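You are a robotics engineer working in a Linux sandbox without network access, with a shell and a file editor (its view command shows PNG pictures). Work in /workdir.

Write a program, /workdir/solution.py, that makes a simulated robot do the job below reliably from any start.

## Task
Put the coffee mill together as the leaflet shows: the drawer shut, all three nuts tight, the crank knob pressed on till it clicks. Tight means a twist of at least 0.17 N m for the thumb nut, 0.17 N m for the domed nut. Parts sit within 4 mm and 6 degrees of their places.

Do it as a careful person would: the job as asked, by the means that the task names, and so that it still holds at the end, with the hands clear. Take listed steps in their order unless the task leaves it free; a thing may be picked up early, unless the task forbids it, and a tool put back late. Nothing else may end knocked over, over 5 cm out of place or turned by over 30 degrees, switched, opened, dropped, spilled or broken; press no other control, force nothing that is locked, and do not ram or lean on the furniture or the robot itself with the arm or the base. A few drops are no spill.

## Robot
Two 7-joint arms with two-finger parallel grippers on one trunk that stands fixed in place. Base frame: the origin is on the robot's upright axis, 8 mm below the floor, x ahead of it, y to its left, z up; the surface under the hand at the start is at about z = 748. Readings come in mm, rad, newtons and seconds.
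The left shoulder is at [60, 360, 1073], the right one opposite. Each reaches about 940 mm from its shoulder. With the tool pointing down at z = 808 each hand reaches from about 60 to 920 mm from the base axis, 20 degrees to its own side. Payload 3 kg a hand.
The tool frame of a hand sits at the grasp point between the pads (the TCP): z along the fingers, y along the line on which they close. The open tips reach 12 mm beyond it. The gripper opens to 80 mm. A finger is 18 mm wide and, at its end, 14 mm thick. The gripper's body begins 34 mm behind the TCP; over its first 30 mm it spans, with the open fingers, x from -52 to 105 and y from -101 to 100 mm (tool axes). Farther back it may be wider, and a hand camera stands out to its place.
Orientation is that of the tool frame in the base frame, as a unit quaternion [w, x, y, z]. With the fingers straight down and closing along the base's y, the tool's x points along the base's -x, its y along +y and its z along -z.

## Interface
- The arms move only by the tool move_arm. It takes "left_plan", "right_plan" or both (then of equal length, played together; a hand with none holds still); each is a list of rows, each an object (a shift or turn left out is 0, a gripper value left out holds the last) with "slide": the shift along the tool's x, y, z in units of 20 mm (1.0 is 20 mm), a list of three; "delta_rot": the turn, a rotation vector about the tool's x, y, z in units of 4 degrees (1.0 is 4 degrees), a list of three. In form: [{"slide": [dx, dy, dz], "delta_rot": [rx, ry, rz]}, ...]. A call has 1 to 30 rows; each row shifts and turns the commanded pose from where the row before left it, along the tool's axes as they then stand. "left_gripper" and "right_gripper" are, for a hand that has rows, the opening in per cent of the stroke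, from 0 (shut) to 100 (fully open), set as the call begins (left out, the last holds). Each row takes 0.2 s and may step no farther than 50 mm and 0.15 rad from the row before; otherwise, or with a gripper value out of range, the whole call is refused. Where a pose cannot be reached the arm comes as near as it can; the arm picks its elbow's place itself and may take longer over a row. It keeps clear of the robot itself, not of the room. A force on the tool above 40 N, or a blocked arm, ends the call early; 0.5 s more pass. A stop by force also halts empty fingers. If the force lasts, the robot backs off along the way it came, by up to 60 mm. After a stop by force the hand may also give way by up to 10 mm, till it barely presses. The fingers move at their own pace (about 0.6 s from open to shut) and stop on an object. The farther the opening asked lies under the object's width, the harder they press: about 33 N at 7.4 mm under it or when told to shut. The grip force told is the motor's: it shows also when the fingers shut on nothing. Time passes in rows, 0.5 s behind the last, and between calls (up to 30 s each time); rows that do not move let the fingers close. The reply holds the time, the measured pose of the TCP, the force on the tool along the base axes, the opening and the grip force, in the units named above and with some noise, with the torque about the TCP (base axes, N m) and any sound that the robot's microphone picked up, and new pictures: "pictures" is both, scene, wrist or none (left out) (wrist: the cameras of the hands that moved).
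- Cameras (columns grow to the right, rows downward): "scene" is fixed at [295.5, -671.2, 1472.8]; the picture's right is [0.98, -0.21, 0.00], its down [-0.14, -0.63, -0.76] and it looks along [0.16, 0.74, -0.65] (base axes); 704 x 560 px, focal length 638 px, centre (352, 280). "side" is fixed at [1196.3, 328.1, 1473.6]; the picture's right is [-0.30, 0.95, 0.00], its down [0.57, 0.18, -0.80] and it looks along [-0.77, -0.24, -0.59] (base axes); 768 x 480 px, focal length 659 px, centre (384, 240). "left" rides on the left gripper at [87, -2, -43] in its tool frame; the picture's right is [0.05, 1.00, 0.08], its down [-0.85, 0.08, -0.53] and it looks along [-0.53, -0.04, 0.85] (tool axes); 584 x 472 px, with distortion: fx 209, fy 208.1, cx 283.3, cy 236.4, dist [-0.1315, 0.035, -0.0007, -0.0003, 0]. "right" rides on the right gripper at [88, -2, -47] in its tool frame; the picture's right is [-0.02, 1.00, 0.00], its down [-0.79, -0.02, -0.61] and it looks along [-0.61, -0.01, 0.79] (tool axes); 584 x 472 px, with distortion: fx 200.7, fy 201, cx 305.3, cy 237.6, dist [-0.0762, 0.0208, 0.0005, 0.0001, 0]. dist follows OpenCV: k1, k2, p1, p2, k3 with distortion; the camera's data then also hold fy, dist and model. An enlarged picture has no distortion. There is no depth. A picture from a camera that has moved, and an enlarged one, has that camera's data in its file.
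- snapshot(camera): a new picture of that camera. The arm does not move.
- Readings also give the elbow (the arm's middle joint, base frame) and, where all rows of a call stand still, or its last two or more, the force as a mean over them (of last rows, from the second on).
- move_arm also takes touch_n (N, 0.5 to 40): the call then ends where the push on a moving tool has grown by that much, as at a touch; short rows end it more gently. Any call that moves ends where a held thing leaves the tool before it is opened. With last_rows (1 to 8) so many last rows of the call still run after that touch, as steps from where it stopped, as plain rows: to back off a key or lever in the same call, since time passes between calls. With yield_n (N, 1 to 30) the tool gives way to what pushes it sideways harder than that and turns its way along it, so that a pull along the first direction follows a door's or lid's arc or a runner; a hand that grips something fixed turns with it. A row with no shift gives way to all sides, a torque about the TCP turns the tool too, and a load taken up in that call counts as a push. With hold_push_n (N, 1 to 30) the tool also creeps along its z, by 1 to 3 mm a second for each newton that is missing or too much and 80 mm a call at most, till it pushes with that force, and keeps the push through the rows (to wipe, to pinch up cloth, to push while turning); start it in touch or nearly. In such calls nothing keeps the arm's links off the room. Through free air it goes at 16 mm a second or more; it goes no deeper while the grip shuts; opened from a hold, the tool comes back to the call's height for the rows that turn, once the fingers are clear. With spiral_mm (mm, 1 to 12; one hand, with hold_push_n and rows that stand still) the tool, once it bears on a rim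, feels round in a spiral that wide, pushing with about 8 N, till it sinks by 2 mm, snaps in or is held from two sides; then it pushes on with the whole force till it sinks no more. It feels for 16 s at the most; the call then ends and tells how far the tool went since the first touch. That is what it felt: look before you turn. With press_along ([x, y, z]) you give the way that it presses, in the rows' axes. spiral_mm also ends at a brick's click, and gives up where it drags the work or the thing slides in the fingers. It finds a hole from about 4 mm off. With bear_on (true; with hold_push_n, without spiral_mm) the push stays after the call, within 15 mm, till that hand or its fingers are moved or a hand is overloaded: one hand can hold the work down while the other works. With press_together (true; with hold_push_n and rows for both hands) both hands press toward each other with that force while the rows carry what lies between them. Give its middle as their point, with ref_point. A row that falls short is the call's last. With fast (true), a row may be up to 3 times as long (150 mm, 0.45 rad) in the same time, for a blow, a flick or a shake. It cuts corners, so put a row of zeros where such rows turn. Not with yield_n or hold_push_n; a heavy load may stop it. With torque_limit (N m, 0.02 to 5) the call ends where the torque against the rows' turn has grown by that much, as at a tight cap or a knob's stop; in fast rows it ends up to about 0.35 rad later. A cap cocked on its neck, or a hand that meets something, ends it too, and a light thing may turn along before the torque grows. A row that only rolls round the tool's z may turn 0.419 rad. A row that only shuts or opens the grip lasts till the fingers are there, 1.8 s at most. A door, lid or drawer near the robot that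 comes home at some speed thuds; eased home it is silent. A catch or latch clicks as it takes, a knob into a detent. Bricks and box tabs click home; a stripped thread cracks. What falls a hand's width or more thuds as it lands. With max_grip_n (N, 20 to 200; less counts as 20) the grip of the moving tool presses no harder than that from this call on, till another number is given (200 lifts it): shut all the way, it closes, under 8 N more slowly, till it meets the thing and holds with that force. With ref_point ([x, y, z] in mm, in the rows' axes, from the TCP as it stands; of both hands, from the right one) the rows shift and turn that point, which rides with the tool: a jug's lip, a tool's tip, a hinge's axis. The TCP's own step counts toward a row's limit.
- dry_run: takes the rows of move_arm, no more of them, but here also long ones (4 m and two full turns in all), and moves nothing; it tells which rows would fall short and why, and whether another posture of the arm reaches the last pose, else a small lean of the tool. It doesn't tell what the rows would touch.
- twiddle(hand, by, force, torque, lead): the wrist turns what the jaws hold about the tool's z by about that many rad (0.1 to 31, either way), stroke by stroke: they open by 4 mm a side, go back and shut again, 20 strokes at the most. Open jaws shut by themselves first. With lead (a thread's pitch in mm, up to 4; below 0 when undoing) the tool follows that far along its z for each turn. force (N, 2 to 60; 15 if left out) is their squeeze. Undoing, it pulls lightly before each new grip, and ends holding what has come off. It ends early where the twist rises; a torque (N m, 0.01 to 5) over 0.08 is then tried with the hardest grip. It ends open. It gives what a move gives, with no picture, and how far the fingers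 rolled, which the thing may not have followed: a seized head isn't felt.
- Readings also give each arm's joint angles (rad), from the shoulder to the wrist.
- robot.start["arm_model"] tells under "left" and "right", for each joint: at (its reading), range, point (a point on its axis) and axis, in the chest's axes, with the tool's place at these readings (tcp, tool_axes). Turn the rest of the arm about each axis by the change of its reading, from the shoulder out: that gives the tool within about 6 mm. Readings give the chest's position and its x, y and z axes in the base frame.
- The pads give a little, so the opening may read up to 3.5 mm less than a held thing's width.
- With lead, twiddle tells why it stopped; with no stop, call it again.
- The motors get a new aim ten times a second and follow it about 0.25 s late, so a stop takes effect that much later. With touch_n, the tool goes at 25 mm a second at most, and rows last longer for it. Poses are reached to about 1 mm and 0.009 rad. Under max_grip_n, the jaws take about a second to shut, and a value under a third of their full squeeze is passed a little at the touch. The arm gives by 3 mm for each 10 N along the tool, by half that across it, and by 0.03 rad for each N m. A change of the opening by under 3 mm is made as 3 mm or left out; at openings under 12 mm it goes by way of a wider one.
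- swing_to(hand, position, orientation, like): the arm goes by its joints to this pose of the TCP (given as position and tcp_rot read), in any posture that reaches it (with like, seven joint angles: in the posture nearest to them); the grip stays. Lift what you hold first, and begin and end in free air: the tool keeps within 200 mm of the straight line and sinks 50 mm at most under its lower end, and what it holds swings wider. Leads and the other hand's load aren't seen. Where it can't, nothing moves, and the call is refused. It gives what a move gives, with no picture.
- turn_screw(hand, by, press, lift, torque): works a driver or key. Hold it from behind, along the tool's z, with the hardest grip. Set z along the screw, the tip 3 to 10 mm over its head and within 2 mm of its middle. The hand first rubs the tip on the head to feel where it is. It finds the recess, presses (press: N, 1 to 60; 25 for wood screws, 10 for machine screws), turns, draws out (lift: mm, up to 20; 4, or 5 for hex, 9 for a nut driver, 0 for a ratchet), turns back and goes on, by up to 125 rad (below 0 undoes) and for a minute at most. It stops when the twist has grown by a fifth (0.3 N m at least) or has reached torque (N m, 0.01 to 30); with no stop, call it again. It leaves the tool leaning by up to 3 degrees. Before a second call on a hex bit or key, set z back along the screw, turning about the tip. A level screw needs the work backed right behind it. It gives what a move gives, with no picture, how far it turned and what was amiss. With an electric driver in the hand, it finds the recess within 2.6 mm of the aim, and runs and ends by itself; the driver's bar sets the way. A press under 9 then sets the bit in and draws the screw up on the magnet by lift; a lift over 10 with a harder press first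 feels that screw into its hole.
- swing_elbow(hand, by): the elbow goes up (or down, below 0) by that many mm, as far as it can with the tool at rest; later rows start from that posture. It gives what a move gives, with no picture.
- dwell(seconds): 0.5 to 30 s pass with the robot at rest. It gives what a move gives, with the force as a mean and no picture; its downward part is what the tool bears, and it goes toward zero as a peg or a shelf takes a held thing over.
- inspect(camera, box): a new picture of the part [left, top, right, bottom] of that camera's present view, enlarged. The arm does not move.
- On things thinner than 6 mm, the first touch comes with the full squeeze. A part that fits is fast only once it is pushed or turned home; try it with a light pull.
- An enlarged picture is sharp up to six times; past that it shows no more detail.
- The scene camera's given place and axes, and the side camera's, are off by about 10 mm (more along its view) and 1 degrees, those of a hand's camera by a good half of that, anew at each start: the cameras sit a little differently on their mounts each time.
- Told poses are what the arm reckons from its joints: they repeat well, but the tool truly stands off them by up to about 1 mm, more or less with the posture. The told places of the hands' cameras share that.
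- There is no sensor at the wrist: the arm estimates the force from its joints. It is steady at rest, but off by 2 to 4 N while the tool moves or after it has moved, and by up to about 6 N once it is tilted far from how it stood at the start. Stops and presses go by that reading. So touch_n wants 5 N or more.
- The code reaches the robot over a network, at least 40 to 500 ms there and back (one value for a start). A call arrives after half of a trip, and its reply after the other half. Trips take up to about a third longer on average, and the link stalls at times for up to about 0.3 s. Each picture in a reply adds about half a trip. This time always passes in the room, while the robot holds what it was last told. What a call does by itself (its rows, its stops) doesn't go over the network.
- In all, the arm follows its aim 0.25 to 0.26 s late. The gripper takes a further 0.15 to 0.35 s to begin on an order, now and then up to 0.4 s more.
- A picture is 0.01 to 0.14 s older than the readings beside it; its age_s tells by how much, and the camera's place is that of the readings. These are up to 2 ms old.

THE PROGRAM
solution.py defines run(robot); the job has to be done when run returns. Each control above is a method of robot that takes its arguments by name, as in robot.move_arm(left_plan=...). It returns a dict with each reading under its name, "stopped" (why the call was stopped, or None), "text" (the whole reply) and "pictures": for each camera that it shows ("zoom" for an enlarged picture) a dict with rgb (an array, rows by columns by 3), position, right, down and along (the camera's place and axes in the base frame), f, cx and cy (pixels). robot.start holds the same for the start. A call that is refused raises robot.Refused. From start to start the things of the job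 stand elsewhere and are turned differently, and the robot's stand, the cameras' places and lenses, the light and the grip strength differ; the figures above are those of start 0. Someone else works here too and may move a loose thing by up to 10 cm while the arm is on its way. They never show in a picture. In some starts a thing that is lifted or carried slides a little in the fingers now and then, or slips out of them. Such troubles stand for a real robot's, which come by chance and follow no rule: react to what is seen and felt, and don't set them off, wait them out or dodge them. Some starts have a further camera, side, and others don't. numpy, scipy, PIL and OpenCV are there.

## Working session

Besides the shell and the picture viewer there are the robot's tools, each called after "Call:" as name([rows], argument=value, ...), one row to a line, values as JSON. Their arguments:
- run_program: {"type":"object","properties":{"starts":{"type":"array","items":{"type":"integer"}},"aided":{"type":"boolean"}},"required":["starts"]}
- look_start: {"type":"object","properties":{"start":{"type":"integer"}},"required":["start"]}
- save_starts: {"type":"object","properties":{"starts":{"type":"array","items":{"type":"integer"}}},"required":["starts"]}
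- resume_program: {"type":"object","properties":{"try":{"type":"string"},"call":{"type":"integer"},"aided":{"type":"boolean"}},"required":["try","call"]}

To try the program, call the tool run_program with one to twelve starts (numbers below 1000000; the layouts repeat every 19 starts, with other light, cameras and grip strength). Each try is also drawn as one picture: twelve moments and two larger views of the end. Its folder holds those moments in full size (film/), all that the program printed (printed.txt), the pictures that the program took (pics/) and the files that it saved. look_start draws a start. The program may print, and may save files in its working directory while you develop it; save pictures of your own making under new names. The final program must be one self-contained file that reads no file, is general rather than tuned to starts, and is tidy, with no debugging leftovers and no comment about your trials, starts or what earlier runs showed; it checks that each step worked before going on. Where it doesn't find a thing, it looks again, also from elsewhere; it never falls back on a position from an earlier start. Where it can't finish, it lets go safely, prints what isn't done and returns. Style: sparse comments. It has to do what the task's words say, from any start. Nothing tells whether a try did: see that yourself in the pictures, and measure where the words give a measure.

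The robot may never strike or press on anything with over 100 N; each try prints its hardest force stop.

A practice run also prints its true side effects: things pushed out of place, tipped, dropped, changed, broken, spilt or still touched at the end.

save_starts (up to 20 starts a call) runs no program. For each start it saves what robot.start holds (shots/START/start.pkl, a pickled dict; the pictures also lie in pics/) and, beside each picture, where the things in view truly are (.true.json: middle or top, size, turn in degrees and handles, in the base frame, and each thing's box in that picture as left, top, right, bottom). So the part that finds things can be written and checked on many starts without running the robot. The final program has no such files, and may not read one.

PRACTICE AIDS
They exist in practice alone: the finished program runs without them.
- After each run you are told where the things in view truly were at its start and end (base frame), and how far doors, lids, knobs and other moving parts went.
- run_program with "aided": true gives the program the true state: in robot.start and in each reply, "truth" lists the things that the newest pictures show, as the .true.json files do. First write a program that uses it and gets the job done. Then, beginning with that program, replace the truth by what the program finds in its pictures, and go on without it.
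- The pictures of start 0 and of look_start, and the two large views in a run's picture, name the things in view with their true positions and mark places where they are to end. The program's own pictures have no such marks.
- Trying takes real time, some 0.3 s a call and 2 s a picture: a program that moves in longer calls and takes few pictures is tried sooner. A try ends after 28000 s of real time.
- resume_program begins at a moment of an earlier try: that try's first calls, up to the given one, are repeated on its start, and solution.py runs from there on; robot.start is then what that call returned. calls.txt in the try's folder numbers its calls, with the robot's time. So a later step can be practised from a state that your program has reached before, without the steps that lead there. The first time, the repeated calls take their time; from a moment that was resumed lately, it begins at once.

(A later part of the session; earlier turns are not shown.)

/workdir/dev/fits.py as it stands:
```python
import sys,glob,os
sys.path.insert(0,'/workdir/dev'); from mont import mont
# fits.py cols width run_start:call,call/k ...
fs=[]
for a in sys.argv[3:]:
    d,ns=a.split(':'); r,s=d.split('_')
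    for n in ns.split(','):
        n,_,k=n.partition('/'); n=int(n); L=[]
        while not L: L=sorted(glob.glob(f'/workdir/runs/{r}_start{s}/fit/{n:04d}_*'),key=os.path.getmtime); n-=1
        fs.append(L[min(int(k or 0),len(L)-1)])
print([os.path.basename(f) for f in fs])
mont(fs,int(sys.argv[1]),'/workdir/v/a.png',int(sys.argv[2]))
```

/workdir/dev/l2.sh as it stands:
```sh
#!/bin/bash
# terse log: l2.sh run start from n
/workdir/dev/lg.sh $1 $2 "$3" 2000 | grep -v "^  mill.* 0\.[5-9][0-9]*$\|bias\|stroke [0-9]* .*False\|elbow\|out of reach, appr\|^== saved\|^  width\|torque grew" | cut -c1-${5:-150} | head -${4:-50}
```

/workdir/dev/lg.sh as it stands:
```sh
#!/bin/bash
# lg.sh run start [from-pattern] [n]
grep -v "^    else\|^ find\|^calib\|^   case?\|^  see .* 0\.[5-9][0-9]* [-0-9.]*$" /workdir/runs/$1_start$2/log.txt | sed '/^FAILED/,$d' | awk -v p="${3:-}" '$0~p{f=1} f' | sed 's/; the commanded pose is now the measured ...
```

```bash
cd /workdir; sed -n '/def judge/,$p' src/e_survey.py
```

```text
    def judge(self, thing, T, views, prior, reach):
        """The pose of a thing near T, and how much what lies there looks like it."""
        T, quality = self.refit(thing, views, prior, reach, T)
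        points = apply(T, thing.mesh.cloud()[::3])
        others, colours = self.solids(points.mean(0), thing), [np.zeros((1, 3))]
        for view in views:
            pixels = view.project(points[~hidden(points, view.eye, others + view.blockers)])
            colours.append(sample(view.rgb, pixels[view.inside(pixels)]))
        r, g, b = np.log(np.median(np.vstack(colours), axis=0) + 8.0)
        colour = np.array([r - g, g - b, (r + g + b) / 3])
        off_colour = norm(colour - np.clip(colour, *STUFF.get(thing.kind, WOOD)))
        overlap = max((t.encloses(points).mean() for t in self.things if t is not thing and t.size < 2.5 * thing.size), default=0)
        unseen = 1 - max(map(len, colours)) / len(points)
        sunk = self.table - points[:, 2].min()
        doubts = [min(0.4 * off_colour, 0.2), 0.5 * (overlap - 0.4), unseen - 0.55, 0.1 * (sunk - 1.2)]
        return T, quality - np.maximum(doubts, 0).sum()

    def recognise(self, thing, views, leeway=0.0):
        """Corrects a loose thing's pose by close views; tells whether it is there."""
        T, quality = self.judge(thing, thing.T, views, LEVEL, 5)
        reverse, inverse = (pose(thing.middle) @ turn(axis, 180) @ pose(-thing.middle) @ thing.T for axis in (EZ, EX))
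        if thing.kind == 'thumb nut':
            T, quality = clearly_better(self.judge(thing, inverse, views, LEVEL, 5), (T, quality))
        if quality < 0.6:
            starts = (reverse, LEVEL), (thing.T, PROPPED), (shift(z=4) @ thing.T, PROPPED)
            T, quality = clearly_better(best_fit(self.judge(thing, P, views, prior, 4) for P, prior in starts), (T, quality))
        rival = 0.0
        if thing.kind in LOOK_ALIKE and T[2, 2] > -0.9:
            own, rival = (fit(self.meshes[kind], T, views, LEVEL, 3)[1] for kind in (thing.kind, LOOK_ALIKE[thing.kind]))
            rival -= own
        print('  see', thing.kind, ps(T), round(quality, 2), round(rival, 2))  #DEV
        if quality + leeway < (GOOD_FIT if thing.kind in STUFF else MILL_FIT) or rival > 0:
            return False
        thing.T = T
        return True

    def look_at(self, thing):
        x, y, z = thing.middle
        arm = self.vantage(thing.corners(), [(x, y, z + h) for h in (130, 220, 310)], thing)
        return arm.look(thing.corners(15))

    def look_closer(self, thing, starts):
        """Looks from near at where the thing seems to be, trying every way that it may lie there."""
        views, level = [self.look_at(thing)], shift(z=thing.cloud()[:, 2].min() - self.table)
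        found = [self.judge(thing, T, views, LEVEL, 5) for T in starts]
        if best_fit(found)[1] < 0.6:
            maps = [EdgeMap(mosaic(views, thing.corners(25)))]
            for lie in sum(self.lies(thing), []):
                found += [self.judge(thing, T, views, LEVEL, 3)
                          for T, _ in self.candidates(thing, maps, around(thing.middle, 80), [level @ lie])[:2]]
        thing.T = best_fit(found)[0]
        return self.recognise(thing, views)

    def single_out(self, thing, found):
        """Takes the best of the candidates if it is plainly the thing; else looks at them more closely."""
        def apart(A, B):
            return min(norm(apply(A @ S - B, thing.mesh.corners()), axis=1).max() for S in thing.turns()) > 16

        found = sorted(found, key=lambda f: -f[1])
        found = [f for k, f in enumerate(found) if f[1] > 0.27 and all(apart(f[0], T) for T, _ in found[:k])]
        print(' find', thing.kind, [(f[0][:2, 3].round().tolist(), round(float(f[1]), 2)) for f in found[:3]])  #DEV
        if not found or thing.kind not in self.grips and found[0][1] < 0.3:
            return False
        before, (thing.T, quality) = thing.T, found[0]
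        wanted = LARGEST_FIRST.count(thing.kind) - sum(t.kind == thing.kind for t in self.things)
        sure = quality > SURE_FIT and sum(q > quality - 0.05 for _, q in found) <= wanted and thing.kind != 'domed nut'
        if sure or thing.kind not in self.grips:
            return True
        places = np.array([apply(T, thing.mesh.corners().mean(0)) for T, _ in found])
        alike = norm(places - places[:, None], axis=2) < 20
        for k in [k for k in range(len(found)) if not alike[k, :k].any()][:6]:
            thing.T = found[k][0]
            if self.look_closer(thing, [found[j][0] for j in np.flatnonzero(alike[k])]):
                return True
        thing.T = before
        return False

    def find_leaflet(self, maps):
        stances = [shift(z=self.table) @ turn(EZ, yaw) for yaw in np.arange(-125, -55, 2.5)]
        views, found = [m.view for m in maps], []
        for width in range(380, 470, 11):
            bars, solid = leaflet_meshes(width)
            rim = bars[0] + bars[1] + bars[2]
            for _, T in search(rim, stances, maps, (620, 940, -360, 600), 5, 2):
                T = fit(rim, T, views, [5, 5, 1, 0, 0, 2], 6, [self.case.solid])[0]
                quality = np.mean([fit(bar, T, views, [3, 1, 0, 0, 0, 0], 3, [self.case.solid], T)[1] for bar in bars])
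                found.append((quality, Thing('leaflet', solid, T)))
        quality, leaflet = max(found, key=lambda f: f[0], default=(0, None))
        print('leaflet', round(quality, 2), leaflet and leaflet.middle)  #DEV
        self.things += [leaflet] if quality > 0.25 else []

    def find_parts(self, maps):
        self.find_leaflet(covered(maps, self.things))
        missing = []
        for kind in LARGEST_FIRST:
            thing = Thing(kind, self.meshes[kind], np.eye(4))
            found = self.candidates(thing, covered(maps, self.things), WORKSPACE, self.lies(thing)[0])
            (self.things if self.single_out(thing, found) else missing).append(thing)
        for thing in missing:
            if thing.kind in self.grips:
                self.find_anywhere(thing)
                self.things.append(thing)

    def sweep(self, x, height):
        """Scans from three places across the table."""
        scans = []
        for y in self.middle + np.array([-350, 0, 350]):
            arm = min(self.arms, key=lambda arm: abs(arm.shoulder[1] - y))
            self.travel(arm, tool_pose((x, y, self.table + height), 0), None if arm.load else 80)
            scans.append(self.scan(arm))
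        return scans

    def find_anywhere(self, thing):
        for x, height in ((420, 390), (620, 390)):
            if self.find_in(thing, self.sweep(x, height), WORKSPACE):
                return
        raise Trouble(f'the {thing.kind} is nowhere to be seen')

    def check_others(self, thing, maps):
        """Follows up the loose parts that a falling or shifted thing has knocked aside."""
        for other in (t for t in self.loose() if t not in (thing, *(arm.load for arm in self.arms))):
            views = showing(maps, other.middle)
            if views and self.judge(other, other.T, views, LEVEL, 2)[1] < GOOD_FIT:
                rest = covered(maps, [t for t in self.things if t not in (thing, other)])
                found = self.candidates(other, rest, around(other.middle, 80), sum(self.lies(other), []))
                print('  other', other.kind, [(ps(T), round(q, 2)) for T, q in found[:1]])  #DEV
                other.T = found[0][0] if found and found[0][1] > SURE_FIT else other.T

    def find_in(self, thing, scans, area):
        """Seeks the thing on the bare table, then before, in and on the other things."""
        maps, lies = [self.edge_map(*scan) for scan in scans], sum(self.lies(thing), [])
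        self.check_others(thing, maps)
        others = [t for t in self.things if t is not thing]
        bare = covered(maps, others)
        if self.single_out(thing, [f for lie in lies for f in self.candidates(thing, bare, area, [lie])]):
            return True
        maps = covered(maps, [t for t in others if t.size < 1.2 * thing.size or t.kind == 'leaflet'])
        found = self.candidates(thing, maps, area, lies)
        for other in (t for t in others if t.kind in PERCHES and showing(maps, t.middle)):
            level = shift(z=other.T[2, 3] + PERCHES[other.kind] * self.scale - self.table)
            found += [(T, quality) for T, quality in self.candidates(thing, maps, around(other.middle, 80), level @ lies)
                      if box_gap(other.mesh.box(), other.T, apply(T, thing.mesh.V)) < 1]
        return self.single_out(thing, [f for f in found if f[1] > GOOD_FIT])

    def find_again(self, thing):
        self.roomy, (x, y, _) = False, thing.middle
        arm = self.vantage(oblong(*around((x, y), 90), self.table + 20), [(x, y, self.table + 360)], thing)
        scan, area = self.scan(arm), around((x, y), 160)
        if thing is self.case:
            stances = [pose((0, 0, thing.T[2, 3]), thing.T) @ turn(EZ, yaw) for yaw in range(-88, 89, 4)]
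            for _, T in search(self.mill_mesh(), stances, [self.edge_map(*scan)], area, 4, 1):
                self.shift_mill(T)
            self.sight_mill([arm.look(thing.corners(30))], 6)
        elif not self.find_on_mill(thing) and not self.find_in(thing, [scan], area):
            self.find_anywhere(thing)

    def find_on_mill(self, thing):
        starts, thing.guesses = [self.case.T @ T for T in thing.guesses], []
        if not starts:
            return False
        thing.T = starts[len(starts) // 2]
        views = [self.look_at(thing)]
        thing.T, quality = best_fit(self.refit(thing, views, PROPPED, 4, T) for T in starts)
        print('  on mill?', ps(inv(self.case.T) @ thing.T), round(quality, 2))  #DEV
        return quality > SURE_FIT

    def sight_mill(self, views, reach=2.0, moves=(np.eye(4),), least=0.0):
        """Corrects the pose of the mill as a whole, if the views show it off by at least that much."""
        mesh, prior = self.mill_mesh(), [reach, reach, 0.5, 0, 0, reach / 2]
        start = pose((*self.case.T[:2, 3], self.table), self.case.T)
        T, quality = best_fit(fit(mesh, start @ move, views, prior, reach) for move in moves)
        if quality < SURE_FIT and reach > 2:
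            moves = [shift(x, y) @ turn(EZ, yaw) for x, y, _ in circle(6, 0, 6) for yaw in (-3, 3)]
            T, quality = clearly_better(best_fit(fit(mesh, start @ move, views, prior, reach) for move in moves), (T, quality))
        print('  mill', ps(inv(self.case.T) @ T), round(quality, 2))  #DEV
        if quality < MILL_FIT:
            raise Trouble('the mill is not where it was', self.case)
        if not self.case.near(T, least):
            self.shift_mill(T)

    def survey(self):
        for arm in self.arms:
            arm.move(shift(z=max(self.table + 360 - arm.T[2, 3], 1)) @ arm.T, rest=0)
        self.things, scans = [], []
        for x in (395, 560):
            scans += self.sweep(x, 408)
            T = self.spot_case([self.edge_map(*scan) for scan in scans[-3:]])
            if T is not None:
                break
        else:
            raise Trouble('the case is nowhere to be seen')
        self.case = Thing('case', self.meshes['case'], T)
        self.things, self.middle = [self.case], T[1, 3] - 50
        scans += self.measure_up()
        self.find_parts([self.edge_map(*scan) for scan in scans])
        self.find_front()
        self.ground = cv2.convexHull(np.float32(self.cloud()[:, :2]))
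```

```bash
cd /workdir; dev/l2.sh 034 44 "take setting" 46 170; echo ------; dev/l2.sh 034 31 "take ring" 42 120
```

```text
take setting ring left 3.1 lean 0 open 14 t=1144 n=541
  see setting ring [517.04  45.96 732.03] yaw -0.4 tilt 0.0 0.49 0.0
  see setting ring [516.55  45.94 733.05] yaw -2.7 tilt 0.1 0.49 0.0
  inhand [ 0.13 -0.08 -0.04] yaw 0.1 tilt 0.2 0.44 37.5 vs grip [-0.05  0.25 -0.04] yaw -0.5 tilt 0.2
  host [-0.17 -0.46 56.63] yaw -87.3 tilt 0.5 [ -0.02  0.7  196.63] [(-57, 0.64), (-66, 0.62), (-56, 0.64), (-66, 0.63), (-55, 0.64), (-19, 0.35)] T:spi yaw 31
  inhand [0.02 0.13 0.04] yaw -0.2 tilt 0.1 0.44 37.5 vs grip [-0.06  0.37 -0.08] yaw -0.3 tilt 0.2
  down to 18.25 [-0.09  0.03] [1.3 0.  1.9] t=1192 n=563
  peck -0.9 [0.6 0. ] [0.56 0.66] 0.0 [0.1 1.3 9. ]
  peck -0.1 [-0.6  0. ] [-0.66  0.22] 7.0 [-1.3  0.5  8.7]
  peck 0.2 [ 0.15 -0.45] [ 0.  -0.06] -7.0 [-0.5 -0.6  6. ]
  peck -0.8 [-0.15  0.6 ] [-0.33  0.94] 14.0 [ 0.7 -1.  7.1]
  peck 0.3 [-0.6 -0.6] [-0.48  0.12] -14.0 [-0.1 -0.9  5.5]
  peck -0.0 [ 0.9  -0.15] [0.14 0.03] 0.0 [-0.7 -0.4  8.2]
  peck -0.2 [-1.2  -0.15] [-0.71  0.17] 7.0 [-1.9 -0.8  7.8]
  peck 0.0 [ 0.6 -0.6] [ 0.38 -0.23] -7.0 [ 0.8 -1.3  4.1]
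  peck -0.8 [1.2 0.3] [0.9  0.72] 14.0 [ 0.7 -2.6  7.5]
  peck 0.3 [-0.15 -0.75] [0.09 0.06] -14.0 [-0.5 -1.9  6.5]
  over setting ring [ -0.09  0.47 189.38] yaw -101.2 tilt 0.5 [0.51, 0.09] T: d[ 0.11  0.31 -0.03] yaw 20 tilt 0
 mounted setting ring [17.45  0.05  0.52] t=1222 n=579
the setting ring is not in its place; trying again
!! TROUBLE t=1222 n=579 mount
take setting ring left 1.1 lean 1 open 14 t=1227 n=581
  see setting ring [652.94  79.72 921.21] yaw -161.8 tilt 0.5 0.49 0.0
  inhand [-0.4  0.4  0.25] yaw 0.1 tilt 0.0 0.47 37.7 vs grip [-0.69  0.57 -0.95] yaw 0.6 tilt 0.3
  host [-0.17 -0.46 56.61] yaw -88.5 tilt 0.4 [ -0.1  0.5  196.61] [(-59, 0.6), (-60, 0.6), (-58, 0.6), (-60, 0.6), (-30, 0.42), (-20, 0.4)] T:spi yaw 31
  inhand [-0.07 -0.52 -0.07] yaw 0.1 tilt 0.0 0.48 37.7 vs grip [-0.22  0.37 -0.88] yaw 0.5 tilt 0.3
  down to 18.07 [-0.15  0.13] [-0.9 -1.9  3.4] t=1260 n=601
  peck 0.01 [0.6 0. ] [0.47 0.1 ] 0.0 [-1.6 -1.  8.3]
  peck -0.09 [-0.6  -0.15] [-0.33  0.04] 7.0 [-1.6 -0.9  7.4]
  peck 0.21 [ 0.15 -0.6 ] [ 0.09 -0.1 ] -7.0 [-1.5 -0.8  7.7]
  peck -0.19 [0.  0.6] [-0.24  0.34] 14.0 [-2.9 -2.2  7.6]
  peck 0.41 [-1.05  0.15] [-0.3  0.09] -14.0 [-0.6 -0.3  6.1]
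  peck 0.01 [ 1.05 -0.15] [ 0.77 -0.02] 0.0 [ 0.9 -3.  7. ]
  peck -0.79 [-0.6 -0.6] [-0.77 -0.9 ] 7.0 [-1.6 -0.1  8.8]
  peck 0.21 [0.75 0.6 ] [0.68 0.03] -7.0 [-2.3 -2.3  5.4]
  peck -0.19 [-0.75  0.6 ] [-0.36  0.5 ] 14.0 [-1.5  1.  6.8]
  peck 0.41 [ 0.6  -0.75] [ 0.37 -0.47] -14.0 [-0.3 -2.3  6. ]
  over setting ring [  0.2  0.81 189.97] yaw 167.6 tilt 0.4 [0.54, 0.12] T: d[-0.13 -0.45 -0.86] yaw 19 tilt 0
 mounted setting ring [18.04  0.57  0.4 ] t=1291 n=617
the setting ring is not in its place; trying again
!! TROUBLE t=1291 n=617 mount
take setting ring left 1.1 lean 0 open 14 t=1295 n=619
  inhand [-0.14  0.09 -0.12] yaw 0.1 tilt 0.1 0.48 37.5 vs grip [-0.59  0.25  0.36] yaw -0.0 tilt 0.4
  host [-0.17 -0.46 56.64] yaw -89.6 tilt 0.4 [ -0.09  0.49 196.63] [(-60, 0.67), (-60, 0.66), (-60, 0.66), (-61, 0.66), (-32, 0.49), (-30, 0.48)] T:spi yaw 32
  inhand [-0.25  0.15  0.2 ] yaw 0.2 tilt 0.0 0.49 37.5 vs grip [-0.6  0.54  0.16] yaw -0.2 tilt 0.4
  down to 17.67 [-0.31  0.21] [-0.5 -1.4  2.2] t=1326 n=638
------
take ring left 1.0 lean 0 open 14 t=277 n=146
  inhand [0.38 0.03 0.18] yaw -0.0 tilt 0.3 0.69 51.8 vs grip [-0.19 -0.25 -0.24] yaw 0.2 tilt 0.0
  inhand [0.03 0.42 0.29] yaw 0.2 tilt 0.1 0.69 51.8 vs grip [-0.21  0.2  -0.52] yaw 0.0 tilt 0.1
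  down to 20.81 [-0.24  0.58] [ 0.9  0.1 -1.1] t=319 n=169
  peck -0.1 [0.45 0.  ] [ 0.8  -0.17] 0.0 [0.  1.6 7. ]
  peck -0.3 [-0.45 -0.15] [-0.18 -0.32] 0.0 [-0.9  0.8  4.1]
  peck -0.3 [-0.9  0.15] [-0.37 -0.21] -0.0 [-2.  1.  5.]
  peck -0.0 [0.45 0.45] [1.14 0.1 ] 0.0 [-1.  1.9  5.8]
  peck -0.4 [ 0.3 -0.6] [ 1.15 -0.53] -0.0 [-1.8  1.2  6.1]
  peck -0.9 [-0.9  -0.45] [-0.52 -0.95] 0.0 [-2.1  0.5  6. ]
  peck 0.3 [-0.45  0.45] [-0.05  0.28] 0.0 [-0.7  0.6  2. ]
  peck 0.09 [0.75 0.6 ] [0.96 0.89] -0.0 [-1.7  0.4  6.4]
  peck -0.2 [-1.35  0.15] [-0.76 -0.35] 0.0 [-1.4  1.1  5.1]
  peck -0.2 [ 0.3  -0.75] [ 0.4  -1.02] -0.0 [-1.8  0.9  2.7]
  peck 0.2 [-0.9  0.75] [-0.61  0.27] 0.0 [-2.  1.  2.8]
  peck 0.3 [0.15 0.9 ] [0.34 1.01] 0.0 [-1.  -1.8  2.5]
  peck 0.2 [1.5  0.15] [1.56 0.25] -0.0 [ 1.4 -0.2  0.7]
  peck -0.5 [-1.5  -0.45] [-1.79 -0.47] 0.0 [-0.3  1.8  5.1]
  peck 0.3 [ 0.45 -0.15] [1.14 0.33] -0.0 [-1.5  1.7  2. ]
  peck -0.1 [-0.3 -0.9] [ 0.31 -1.08] 0.0 [-1.8  0.1  5.5]
  peck 0.7 [-1.5  0.6] [-0.94  0.18] 0.0 [-0.7  1.2  2.4]
  peck 0.39 [-0.45  1.05] [0.06 1.06] -0.0 [-0.1 -0.3  1.1]
  peck -0.0 [ 1.05 -0.75] [ 1.4  -0.73] 0.0 [-2.4  1.7  5.1]
  peck -0.2 [-1.05 -1.05] [-0.97 -1.  ] -0.0 [-1.9  2.7  6.9]
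  peck 0.5 [ 1.95 -0.3 ] [ 2.19 -0.18] 0.0 [-0.3 -1.  0.7]
  peck 0.9 [0.3  0.15] [ 0.94 -0.15] 0.0 [-1.4  0.7  2.1]
  peck 0.3 [-1.95  0.15] [-1.2  -0.03] -0.0 [-1.8  1.1  4.4]
  peck 0.39 [1.5 0.9] [1.6 0.9] 0.0 [-1.6 -0.6  1.5]
the ring did not go in; trying again
!! TROUBLE t=368 n=194 mount>put_on
  inhand [-1.13 -0.94  0.5 ] yaw 0.3 tilt 2.1 0.69 51.7 vs grip [-0.28 -0.29 -1.  ] yaw -0.3 tilt 2.1
  inhand [-0.07  0.11 -0.02] yaw 0.2 tilt 0.1 0.69 51.7 vs grip [-0.24 -0.11 -0.98] yaw -0.5 tilt 2.2
  down to -0.07 [-0.57  0.27] [ 0.5  1.  -1.3] t=388 n=208
  over ring [ 0.52  0.35 74.65] yaw 30.0 tilt 0.5 [0.73, 0.73] T: d[-0.44 -0.04  0.44] yaw -16 tilt 0
 mounted ring [-0.27  0.63  0.53] t=394 n=214
take spindle left 1.0 lean 0 open 14 t=394 n=214
  inhand [-0.04  0.14 -0.15] yaw 0.2 tilt 0.3 0.68 6.5 vs grip [-0.07 -0.32  0.16] yaw -0.6 tilt 0.6
  inhand [-0.01 -0.43 -0.21] yaw 1.1 tilt 0.2 0.68 6.5 vs grip [ 0.33 -0.7  0.37] yaw -1.7 tilt 0.4
  down to -0.77 [-0.93 -0.14] [-0.6  1.2 -2. ] t=432 n=236
  over spindle [ 0.51 -0.44 54.85] yaw -0.3 tilt 0.3 [0.69, 0.69] T: d[ 0.2  -0.23 -1.07] yaw -1 tilt 0
 mounted spindle [0.34 0.67 0.33] t=438 n=242
take hopper left 8.5 lean 33 open 14 t=438 n=242
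```

```bash
cd /workdir; cat > dev/pecks.py <<'E'
import glob,sys,collections,re
S=collections.defaultdict(list)
for f in sorted(glob.glob('/workdir/runs/*/log.txt')):
    r=int(f.split('/')[3][:3])
    if not int(sys.argv[1])<=r<=int(sys.argv[2]): continue
    kind=None;n=None
    for l in open(f):
        m=re.match(r'take (.*) (left|right) ',l)
        if m: kind=m.group(1)
        if l.startswith('  down to') and n is None: n=0
        if l.startswith('    peck'): n+=1
        if n is not None and (l.startswith(' mounted') or 'trying again' in l):
            S[kind].append(str(n)+('!' if 'trying' in l else '')); n=None
for k,v in S.items(): print(k,' '.join(v))
E
python3 dev/pecks.py 26 34; grep -h "over ring" runs/0{2[6-9],3}*/log.txt | sed 's/.*T: //' | tr '\n' ';'; python3 dev/fits.py 3 460 034_44:545,547,560
```

```text
ring 0 1 0 0 0 2 24! 0 24! 0 0
spindle 0 0 0 0 0 0 0 0 0
hopper 0 1 0 2 0 1 0 3 0
bridge 4 3 13 0 0 0 21 14 8
thumb nut 0 0 0 0 0 0 0 0 0 0 0 0 0 0 0 0
lid 0 14 0 0 0 0 0 0 31 0 0 0 0
sleeve 1 0 1 10 10
setting ring 0 0 0 10 10 10 10
crank 8! 0 0 0 0
domed nut 0 2 0 0
knob 0 0 1
d[0.04 0.44 0.07] yaw -62 tilt 0;  over ring [ 0.39  0.44 73.02] yaw 30.0 tilt 0.2 [0.73, 0.73] ;d[-0.85  1.1   0.27] yaw -49 tilt 0;  over ring [ 0.25  0.51 72.82] yaw 29.8 tilt 0.2 [0.74, 0.73] ;d[-0.44 -0.18 -0.07] yaw -7 tilt 0;d[ 0.26 -0.14  0.91] yaw 140 tilt 0;d[-0.69 -0.    0.01] yaw -105 tilt 0;d[-0.44 -0.04  0.44] yaw -16 tilt 0;d[-0.53  0.4   0.19] yaw -171 tilt 0;['0544_77.jpg', '0546_82.jpg', '0559_08.jpg']
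```

```bash
cd /workdir; ls runs/034_start44/fit | awk -F_ '$1>540 && $1<565' | tr '\n' ' '; dev/l2.sh 034 23 site 40 150; ls runs/034_start23/*.pkl runs/034_start30/*.pkl | xargs -n1 basename | tr '\n' ' '
```

```text
0544_77.jpg 0544_78.jpg 0544_79.jpg 0544_80.jpg 0544_81.jpg 0546_82.jpg 0546_83.jpg 0546_84.jpg 0546_85.jpg 0546_86.jpg 0551_87.jpg 0551_88.jpg 0554_89.jpg 0554_90.jpg 0554_91.jpg 0554_92.jpg 0554_93.jpg 0554_94.jpg 0554_95.jpg 0554_96.jpg 0554_97.jpg 0554_98.jpg 0554_99.jpg 0555_00.jpg 0558_01.jpg 0558_02.jpg 0558_03.jpg 0558_04.jpg 0558_05.jpg 0558_06.jpg 0558_07.jpg 0559_08.jpg 0559_09.jpg 0559_10.jpg 0559_11.jpg 0559_12.jpg 0559_13.jpg 0559_14.jpg 0559_15.jpg 0559_16.jpg 0559_17.jpg 0559_18.jpg site 2.8 [639.32 318.42 749.72] yaw -87.1 tilt 0.0 from [639.32 318.42 749.72] yaw 2.9 tilt 0.0
carry sleeve to [444.  496.  749.72] yaw -30.0 tilt 0.0
take sleeve left 1.1 lean 0 open 14 t=143 n=73
  inhand [0.31 0.13 0.02] yaw -0.3 tilt 0.1 0.46 16.9 vs grip [-0.55 -0.16 -0.57] yaw 0.0 tilt 0.5
  set down [-0.01  0.11 -1.07] yaw -0.0 tilt 0.3
take case left 1.1 lean 0 open 14 t=182 n=91
  set down [0.21 1.42 2.93] yaw 0.3 tilt 1.0
take drawer right 2.9 lean 15 open 14 t=220 n=115
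  > 252.0 right stopped in row 12 (right hand): the held thing left the tool
the right arm stopped: stopped in row 12 (right hand): the held thing left the tool; trying again
!! TROUBLE t=252 n=128 mount>put_on>line_up>travel>fly>go
  other crank [('[444.52  78.88 760.43] yaw -74.5 tilt 90.0', (0.31))]
  other knob [('[539.94  9.37 760.36] yaw -129.8 tilt 78.9', (0.36))]
  other thumb nut [('[444.64 101.38 762.01] yaw -13.3 tilt 90.0', (0.51))]
found no room to build the mill in; trying again
!! TROUBLE t=277 n=141 mount>make_room>choose_site
found no room to build the mill in; trying again
!! TROUBLE t=291 n=144 mount>make_room>choose_site
found no room to build the mill in; trying again
!! TROUBLE t=300 n=147 mount>make_room>choose_site
found no room to build the mill in; trying again
!! TROUBLE t=309 n=150 mount>make_room>choose_site
found no room to build the mill in; trying again
!! TROUBLE t=318 n=153 mount>make_room>choose_site
found no room to build the mill in; trying again
!! TROUBLE t=327 n=156 mount>make_room>choose_site
found no room to build the mill in; trying again
!! TROUBLE t=333 n=158 mount>make_room>choose_site
found no room to build the mill in; trying again
!! TROUBLE t=340 n=160 mount>make_room>choose_site
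state_115.pkl state_128.pkl state_141.pkl state_144.pkl state_147.pkl state_150.pkl state_153.pkl state_156.pkl state_158.pkl state_160.pkl state_73.pkl state_103.pkl state_114.pkl state_159.pkl state_177.pkl state_205.pkl state_232.pkl state_284.pkl state_328.pkl state_331.pkl state_334.pkl state_337.pkl state_340.pkl state_343.pkl state_346.pkl state_348.pkl state_70.pkl 
```

```bash
cd /workdir; grep -l "ring did not go in" runs/0*/log.txt; for f in runs/0{2[6-9],3}*/log.txt; do awk -v f=$f '/^take /{k=$2" "$3} /^  down to/{d=$3; n=0} /^    peck/{n++; if(n==8) print f,k,"edge",d}' $f; done; python3 dev/fits.py 3 460 034_44:544/0,546/0,559/0
```

```text
runs/034_start30/log.txt
runs/034_start31/log.txt
runs/029_start10/log.txt lid left edge 5.37
runs/030_start1/log.txt bridge right edge 20.44
runs/030_start1/log.txt crank right edge 7.99
runs/030_start8/log.txt lid right edge 11.61
runs/030_start8/log.txt lid right edge 7.14
runs/034_start30/log.txt ring left edge 21.49
runs/034_start30/log.txt bridge right edge 21.58
runs/034_start31/log.txt ring left edge 20.81
runs/034_start31/log.txt bridge left edge 21.24
runs/034_start31/log.txt sleeve right edge 13.86
runs/034_start31/log.txt setting ring edge 17.32
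runs/034_start44/log.txt bridge right edge 22.14
runs/034_start44/log.txt sleeve right edge 14.38
runs/034_start44/log.txt setting ring edge 18.25
runs/034_start44/log.txt setting ring edge 18.07
runs/034_start44/log.txt setting ring edge 17.67
['0544_77.jpg', '0546_82.jpg', '0559_08.jpg']
```

View /workdir/v/a.png

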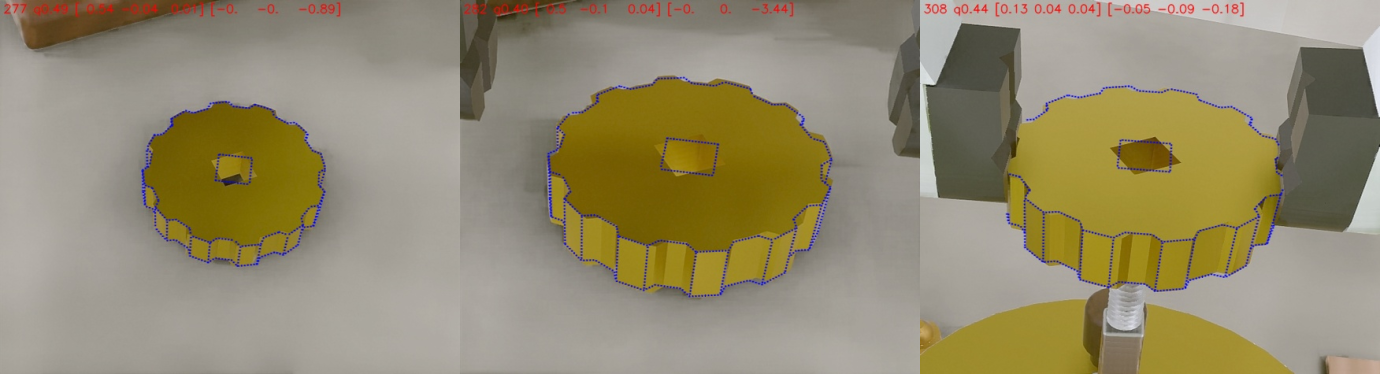

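```bash
cd /workdir; for s in 31 44; do dev/l2.sh 034 $s "take sleeve" 19 110 | tail -15; done;  dev/l2.sh 034 31 "take setting" 22 130 | tail -18; dev/l2.sh 034 30 "take bridge" 34 110 | tail -30
```

```text
  inhand [ 0.2  0.06 -0.05] yaw 0.1 tilt 0.1 0.61 15.5 vs grip [-1.36 -0.09  0.52] yaw 0.0 tilt 0.6
  down to 13.86 [-0.87  0.38] [4.1 2.2 1.2] t=988 n=524
  peck 0.01 [0.45 0.  ] [-0.68  0.18] 0.0 [4.7 3.1 5. ]
  peck 0.01 [-0.3 -0.3] [-0.71  0.04] 0.0 [4.5 3.3 5.4]
  peck 0.01 [0.15 0.45] [-0.63  0.09] -0.0 [4.3 1.3 5.7]
  peck 0.01 [ 0.45 -0.45] [-0.52 -0.08] 0.0 [4.4 3.5 5.3]
  peck 0.11 [0.9  0.15] [-0.43 -0.25] -0.0 [5.4 5.2 4.4]
  peck 0.11 [-0.15  0.6 ] [-0.41 -0.24] 0.0 [5.2 2.6 4.6]
  peck 0.11 [ 1.05 -0.3 ] [-0.22 -0.33] 0.0 [5.3 4.6 4. ]
  peck 0.11 [0.6 0.6] [-0.21 -0.36] -0.0 [5.7 2.4 3.7]
  peck 0.12 [-1.2 -0.3] [-0.52 -0.34] 0.0 [ 2.  -0.3  3.3]
  peck -0.19 [ 0.3  -0.75] [-0.17 -0.77] -0.0 [4.7 4.4 2.8]
  over sleeve [  0.1  0.68 151.86] yaw 121.1 tilt 2.3 [0.25, 0.64] T: d[-0.49 -0.24 -0.12] yaw 5 tilt 0
 mounted sleeve [0.22 1.17 2.32] t=1013 n=540
take setting ring right 1.1 lean 0 open 14 t=1013 n=540
  set down [-0.23 -0.74  0.28] yaw 0.3 tilt 0.2
take drawer right 3.8 lean 15 open 14 t=233 n=115
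  inhand [ 0.05 -0.03  0.47] yaw -0.3 tilt 0.3 0.51 3.5 vs grip [-0.08  0.03 -0.15] yaw 0.3 tilt 0.7
  mill [ 0.58  0.99 -0.18] yaw -0.0 tilt 0.0 0.49
  mill [ 0.12 -0.01 -0.02] yaw 0.0 tilt 0.0 0.46
  inhand [-0.27  0.02  0.1 ] yaw 0.0 tilt 0.1 0.54 3.5 vs grip [-0.15  0.21 -0.3 ] yaw 0.3 tilt 0.6
  drawer in 10.6 [ 0.1 -1.7  2.2]
  over drawer [  1.01 -116.03  8.85] yaw -0.2 tilt 3.1 [0.58, 0.28] T: d[-0.03 -0.4  1.17] yaw 1 tilt 4
 mounted drawer [56.67  3.41  3.13] t=305 n=147
  pushed [-2.93  0.11 -3.97] yaw 0.1 tilt 0.4 [ 3.3 -6.2  0.5]
  over drawer [  0.57 -59.88  11.44] yaw 0.1 tilt 0.3 [0.71, 0.49, 0.02] T: d[ 0.19 -1.29  1.05] yaw 1 tilt 0
take ring left 1.0 lean 0 open 14 t=331 n=158
  inhand [0.16 0.56 0.2 ] yaw -0.1 tilt 0.1 0.68 54.7 vs grip [-0.28  0.48 -0.36] yaw 0.2 tilt 0.6
  inhand [-0.44 -0.07 -0.2 ] yaw 0.0 tilt 0.1 0.71 54.7 vs grip [ 0.06  0.39 -0.15] yaw 0.2 tilt 0.6
  down to -0.08 [-0.16  0.36] [ 0.7 -1.1  1.5] t=378 n=179
  down to 17.32 [-0.34 -0.15] [0.6 0.3 0.9] t=1049 n=562
  peck -0.0 [0.45 0.  ] [0.56 0.22] 0.0 [1.  0.5 5.2]
  peck -0.0 [-0.45  0.3 ] [0.3  0.21] 7.0 [ 0.6 -0.3  3.9]
  peck 0.2 [ 0.15 -0.6 ] [ 0.37 -0.13] -7.0 [-0.3 -0.5  3.2]
  peck -0.2 [-0.9  -0.15] [-0.44 -0.3 ] 14.0 [-1.1 -1.4  4.8]
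  peck 0.6 [ 1.05 -0.15] [0.79 0.01] -14.0 [-0.2  0.3  4.2]
  peck -0.9 [0.  0.75] [0.07 0.82] 0.0 [-0.1 -0.7  4.5]
  peck -0.1 [-0.9  0.45] [-0.61 -0.14] 7.0 [-0.5 -1.9  3.8]
  peck 0.3 [ 0.6  -0.75] [ 0.41 -0.18] -7.0 [-0.2  2.1  4.1]
  peck -0.8 [1.05 0.6 ] [1.06 0.76] 14.0 [ 0.1 -0.5  6. ]
  peck 0.4 [-0.45 -0.75] [-0.37 -0.54] -14.0 [-0.8 -1.  4.8]
  over setting ring [  0.62  0.1  166.17] yaw 90.1 tilt 0.2 [0.13, 0.58] T: d[-0.08  0.21 -0.67] yaw 89 tilt 0
 mounted setting ring [0.45 0.33 0.21] t=1077 n=578
take crank left 1.4 lean 0 open 14 t=1077 n=578
  inhand [-0.41 -0.62  0.49] yaw 0.0 tilt 2.5 0.69 20.9 vs grip [-0.69 -0.42 -0.35] yaw 0.1 tilt 2.6
  host [ 0.51 -0.44 54.27] yaw 0.1 tilt 0.2 [  0.45  0.09 194.27] [(-87, 0.65), (-88, 0.65), (-84, 0.64), (-112, 0.51), (-60, 0.4)
  inhand [-0.26 -0.02  0.22] yaw 0.1 tilt 0.1 0.71 20.9 vs grip [-0.46 -0.42 -0.58] yaw -0.0 tilt 2.7
  down to 0.44 [-0.02  0.31] [ 0.  -0.1 -0.6] t=1128 n=602
  down to 21.58 [-0.6  -0.34] [-0.4 -0.5 -1.3] t=403 n=255
  peck -1.2 [0.45 0.  ] [0.81 0.28] 0.0 [-0.3 -1.1  4.2]
  peck -1.1 [-0.3  0.3] [-0.31  0.73] 1.0 [-0.9 -2.2  3.9]
  peck -1.2 [ 0.15 -0.45] [ 0.17 -0.45] -1.0 [-0.4 -0.4  4. ]
  peck -1.1 [-0.9  0.15] [-0.93  0.08] 2.0 [ 1.  -0.9  2.7]
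  peck -1.3 [0.3  0.45] [0.61 0.76] -2.0 [ 0.2 -0.4  2.5]
  peck -1.1 [ 0.9 -0.3] [ 1.06 -0.  ] 0.0 [-0.2 -0.1  3.5]
  peck -1.0 [-0.45 -0.6 ] [-0.28 -0.45] 1.0 [-0.3 -0.1  1.9]
  peck -1.0 [-1.2  -0.45] [-0.7  0.31] -1.0 [ 0.4 -0.2  2.8]
  peck -1.0 [ 0.6  -0.75] [ 0.7  -0.16] 2.0 [-0.3 -1.1  1.9]
  peck -1.0 [0.  0.45] [0.12 0.49] -2.0 [-0.5 -1.2  3.7]
  peck -0.8 [-1.35  0.45] [-1.23  0.6 ] 0.0 [ 0.1 -1.8  4.6]
  peck -0.8 [1.5 0.3] [1.25 0.89] 1.0 [-1.2 -0.6  3.9]
  peck -0.9 [-0.15 -1.05] [-0.04 -0.52] -1.0 [-1.4 -0.5  2.3]
  peck -0.8 [ 1.35 -0.6 ] [ 0.93 -0.1 ] 2.0 [1.6 0.8 1.2]
  peck -0.8 [-1.65 -0.15] [-1.18  0.16] -2.0 [-1.1 -0.5  2.4]
  peck -0.9 [-0.6  1.05] [-0.02  1.1 ] 0.0 [-0.7  0.8  2.6]
  peck -0.6 [-0.9 -0.9] [-0.67 -0.82] 1.0 [-1.9 -0.5  2.8]
  peck -0.8 [ 0.6  -1.05] [ 0.45 -0.52] -1.0 [0.1 1.1 3.4]
  peck -1.0 [ 1.8  -0.15] [ 1.69 -0.08] 2.0 [-1.7  1.  2.7]
  peck 2.0 [-0.3  0. ] [0.38 0.88] -2.0 [0.5 0.5 0.2]
  down to 19.47 [0.33 0.97] [0.6 1.  0.6] t=441 n=276
  peck 2.7 [0.3 0. ] [-0.06 -0.11] 0.0 [ 0.7  0.3 -0.7]
  down to 4.68 [ 0.13 -0.02] [ 0.  0.9 -0.2] t=445 n=278
  over bridge [  0.15  0.37 149.96] yaw 179.7 tilt 0.1 [0.72, 0.72] T: d[-0.37 -0.79 -0.11] yaw 180 tilt 0
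 mounted bridge [0.03 0.4  0.06] t=450 n=284
carry crank to [ 638.31 -222.43  737.51] yaw -60.0 tilt 0.0
take crank right 10.4 lean 26 open 14 t=450 n=284
  inhand [ 0.52 -0.93 -0.38] yaw -1.0 tilt 2.2 0.56 7.5 vs grip [ 1.86 -2.59 -1.02] yaw 1.0 tilt 2.0
  set down [0.83 1.18 2.92] yaw 0.1 tilt 0.2
```

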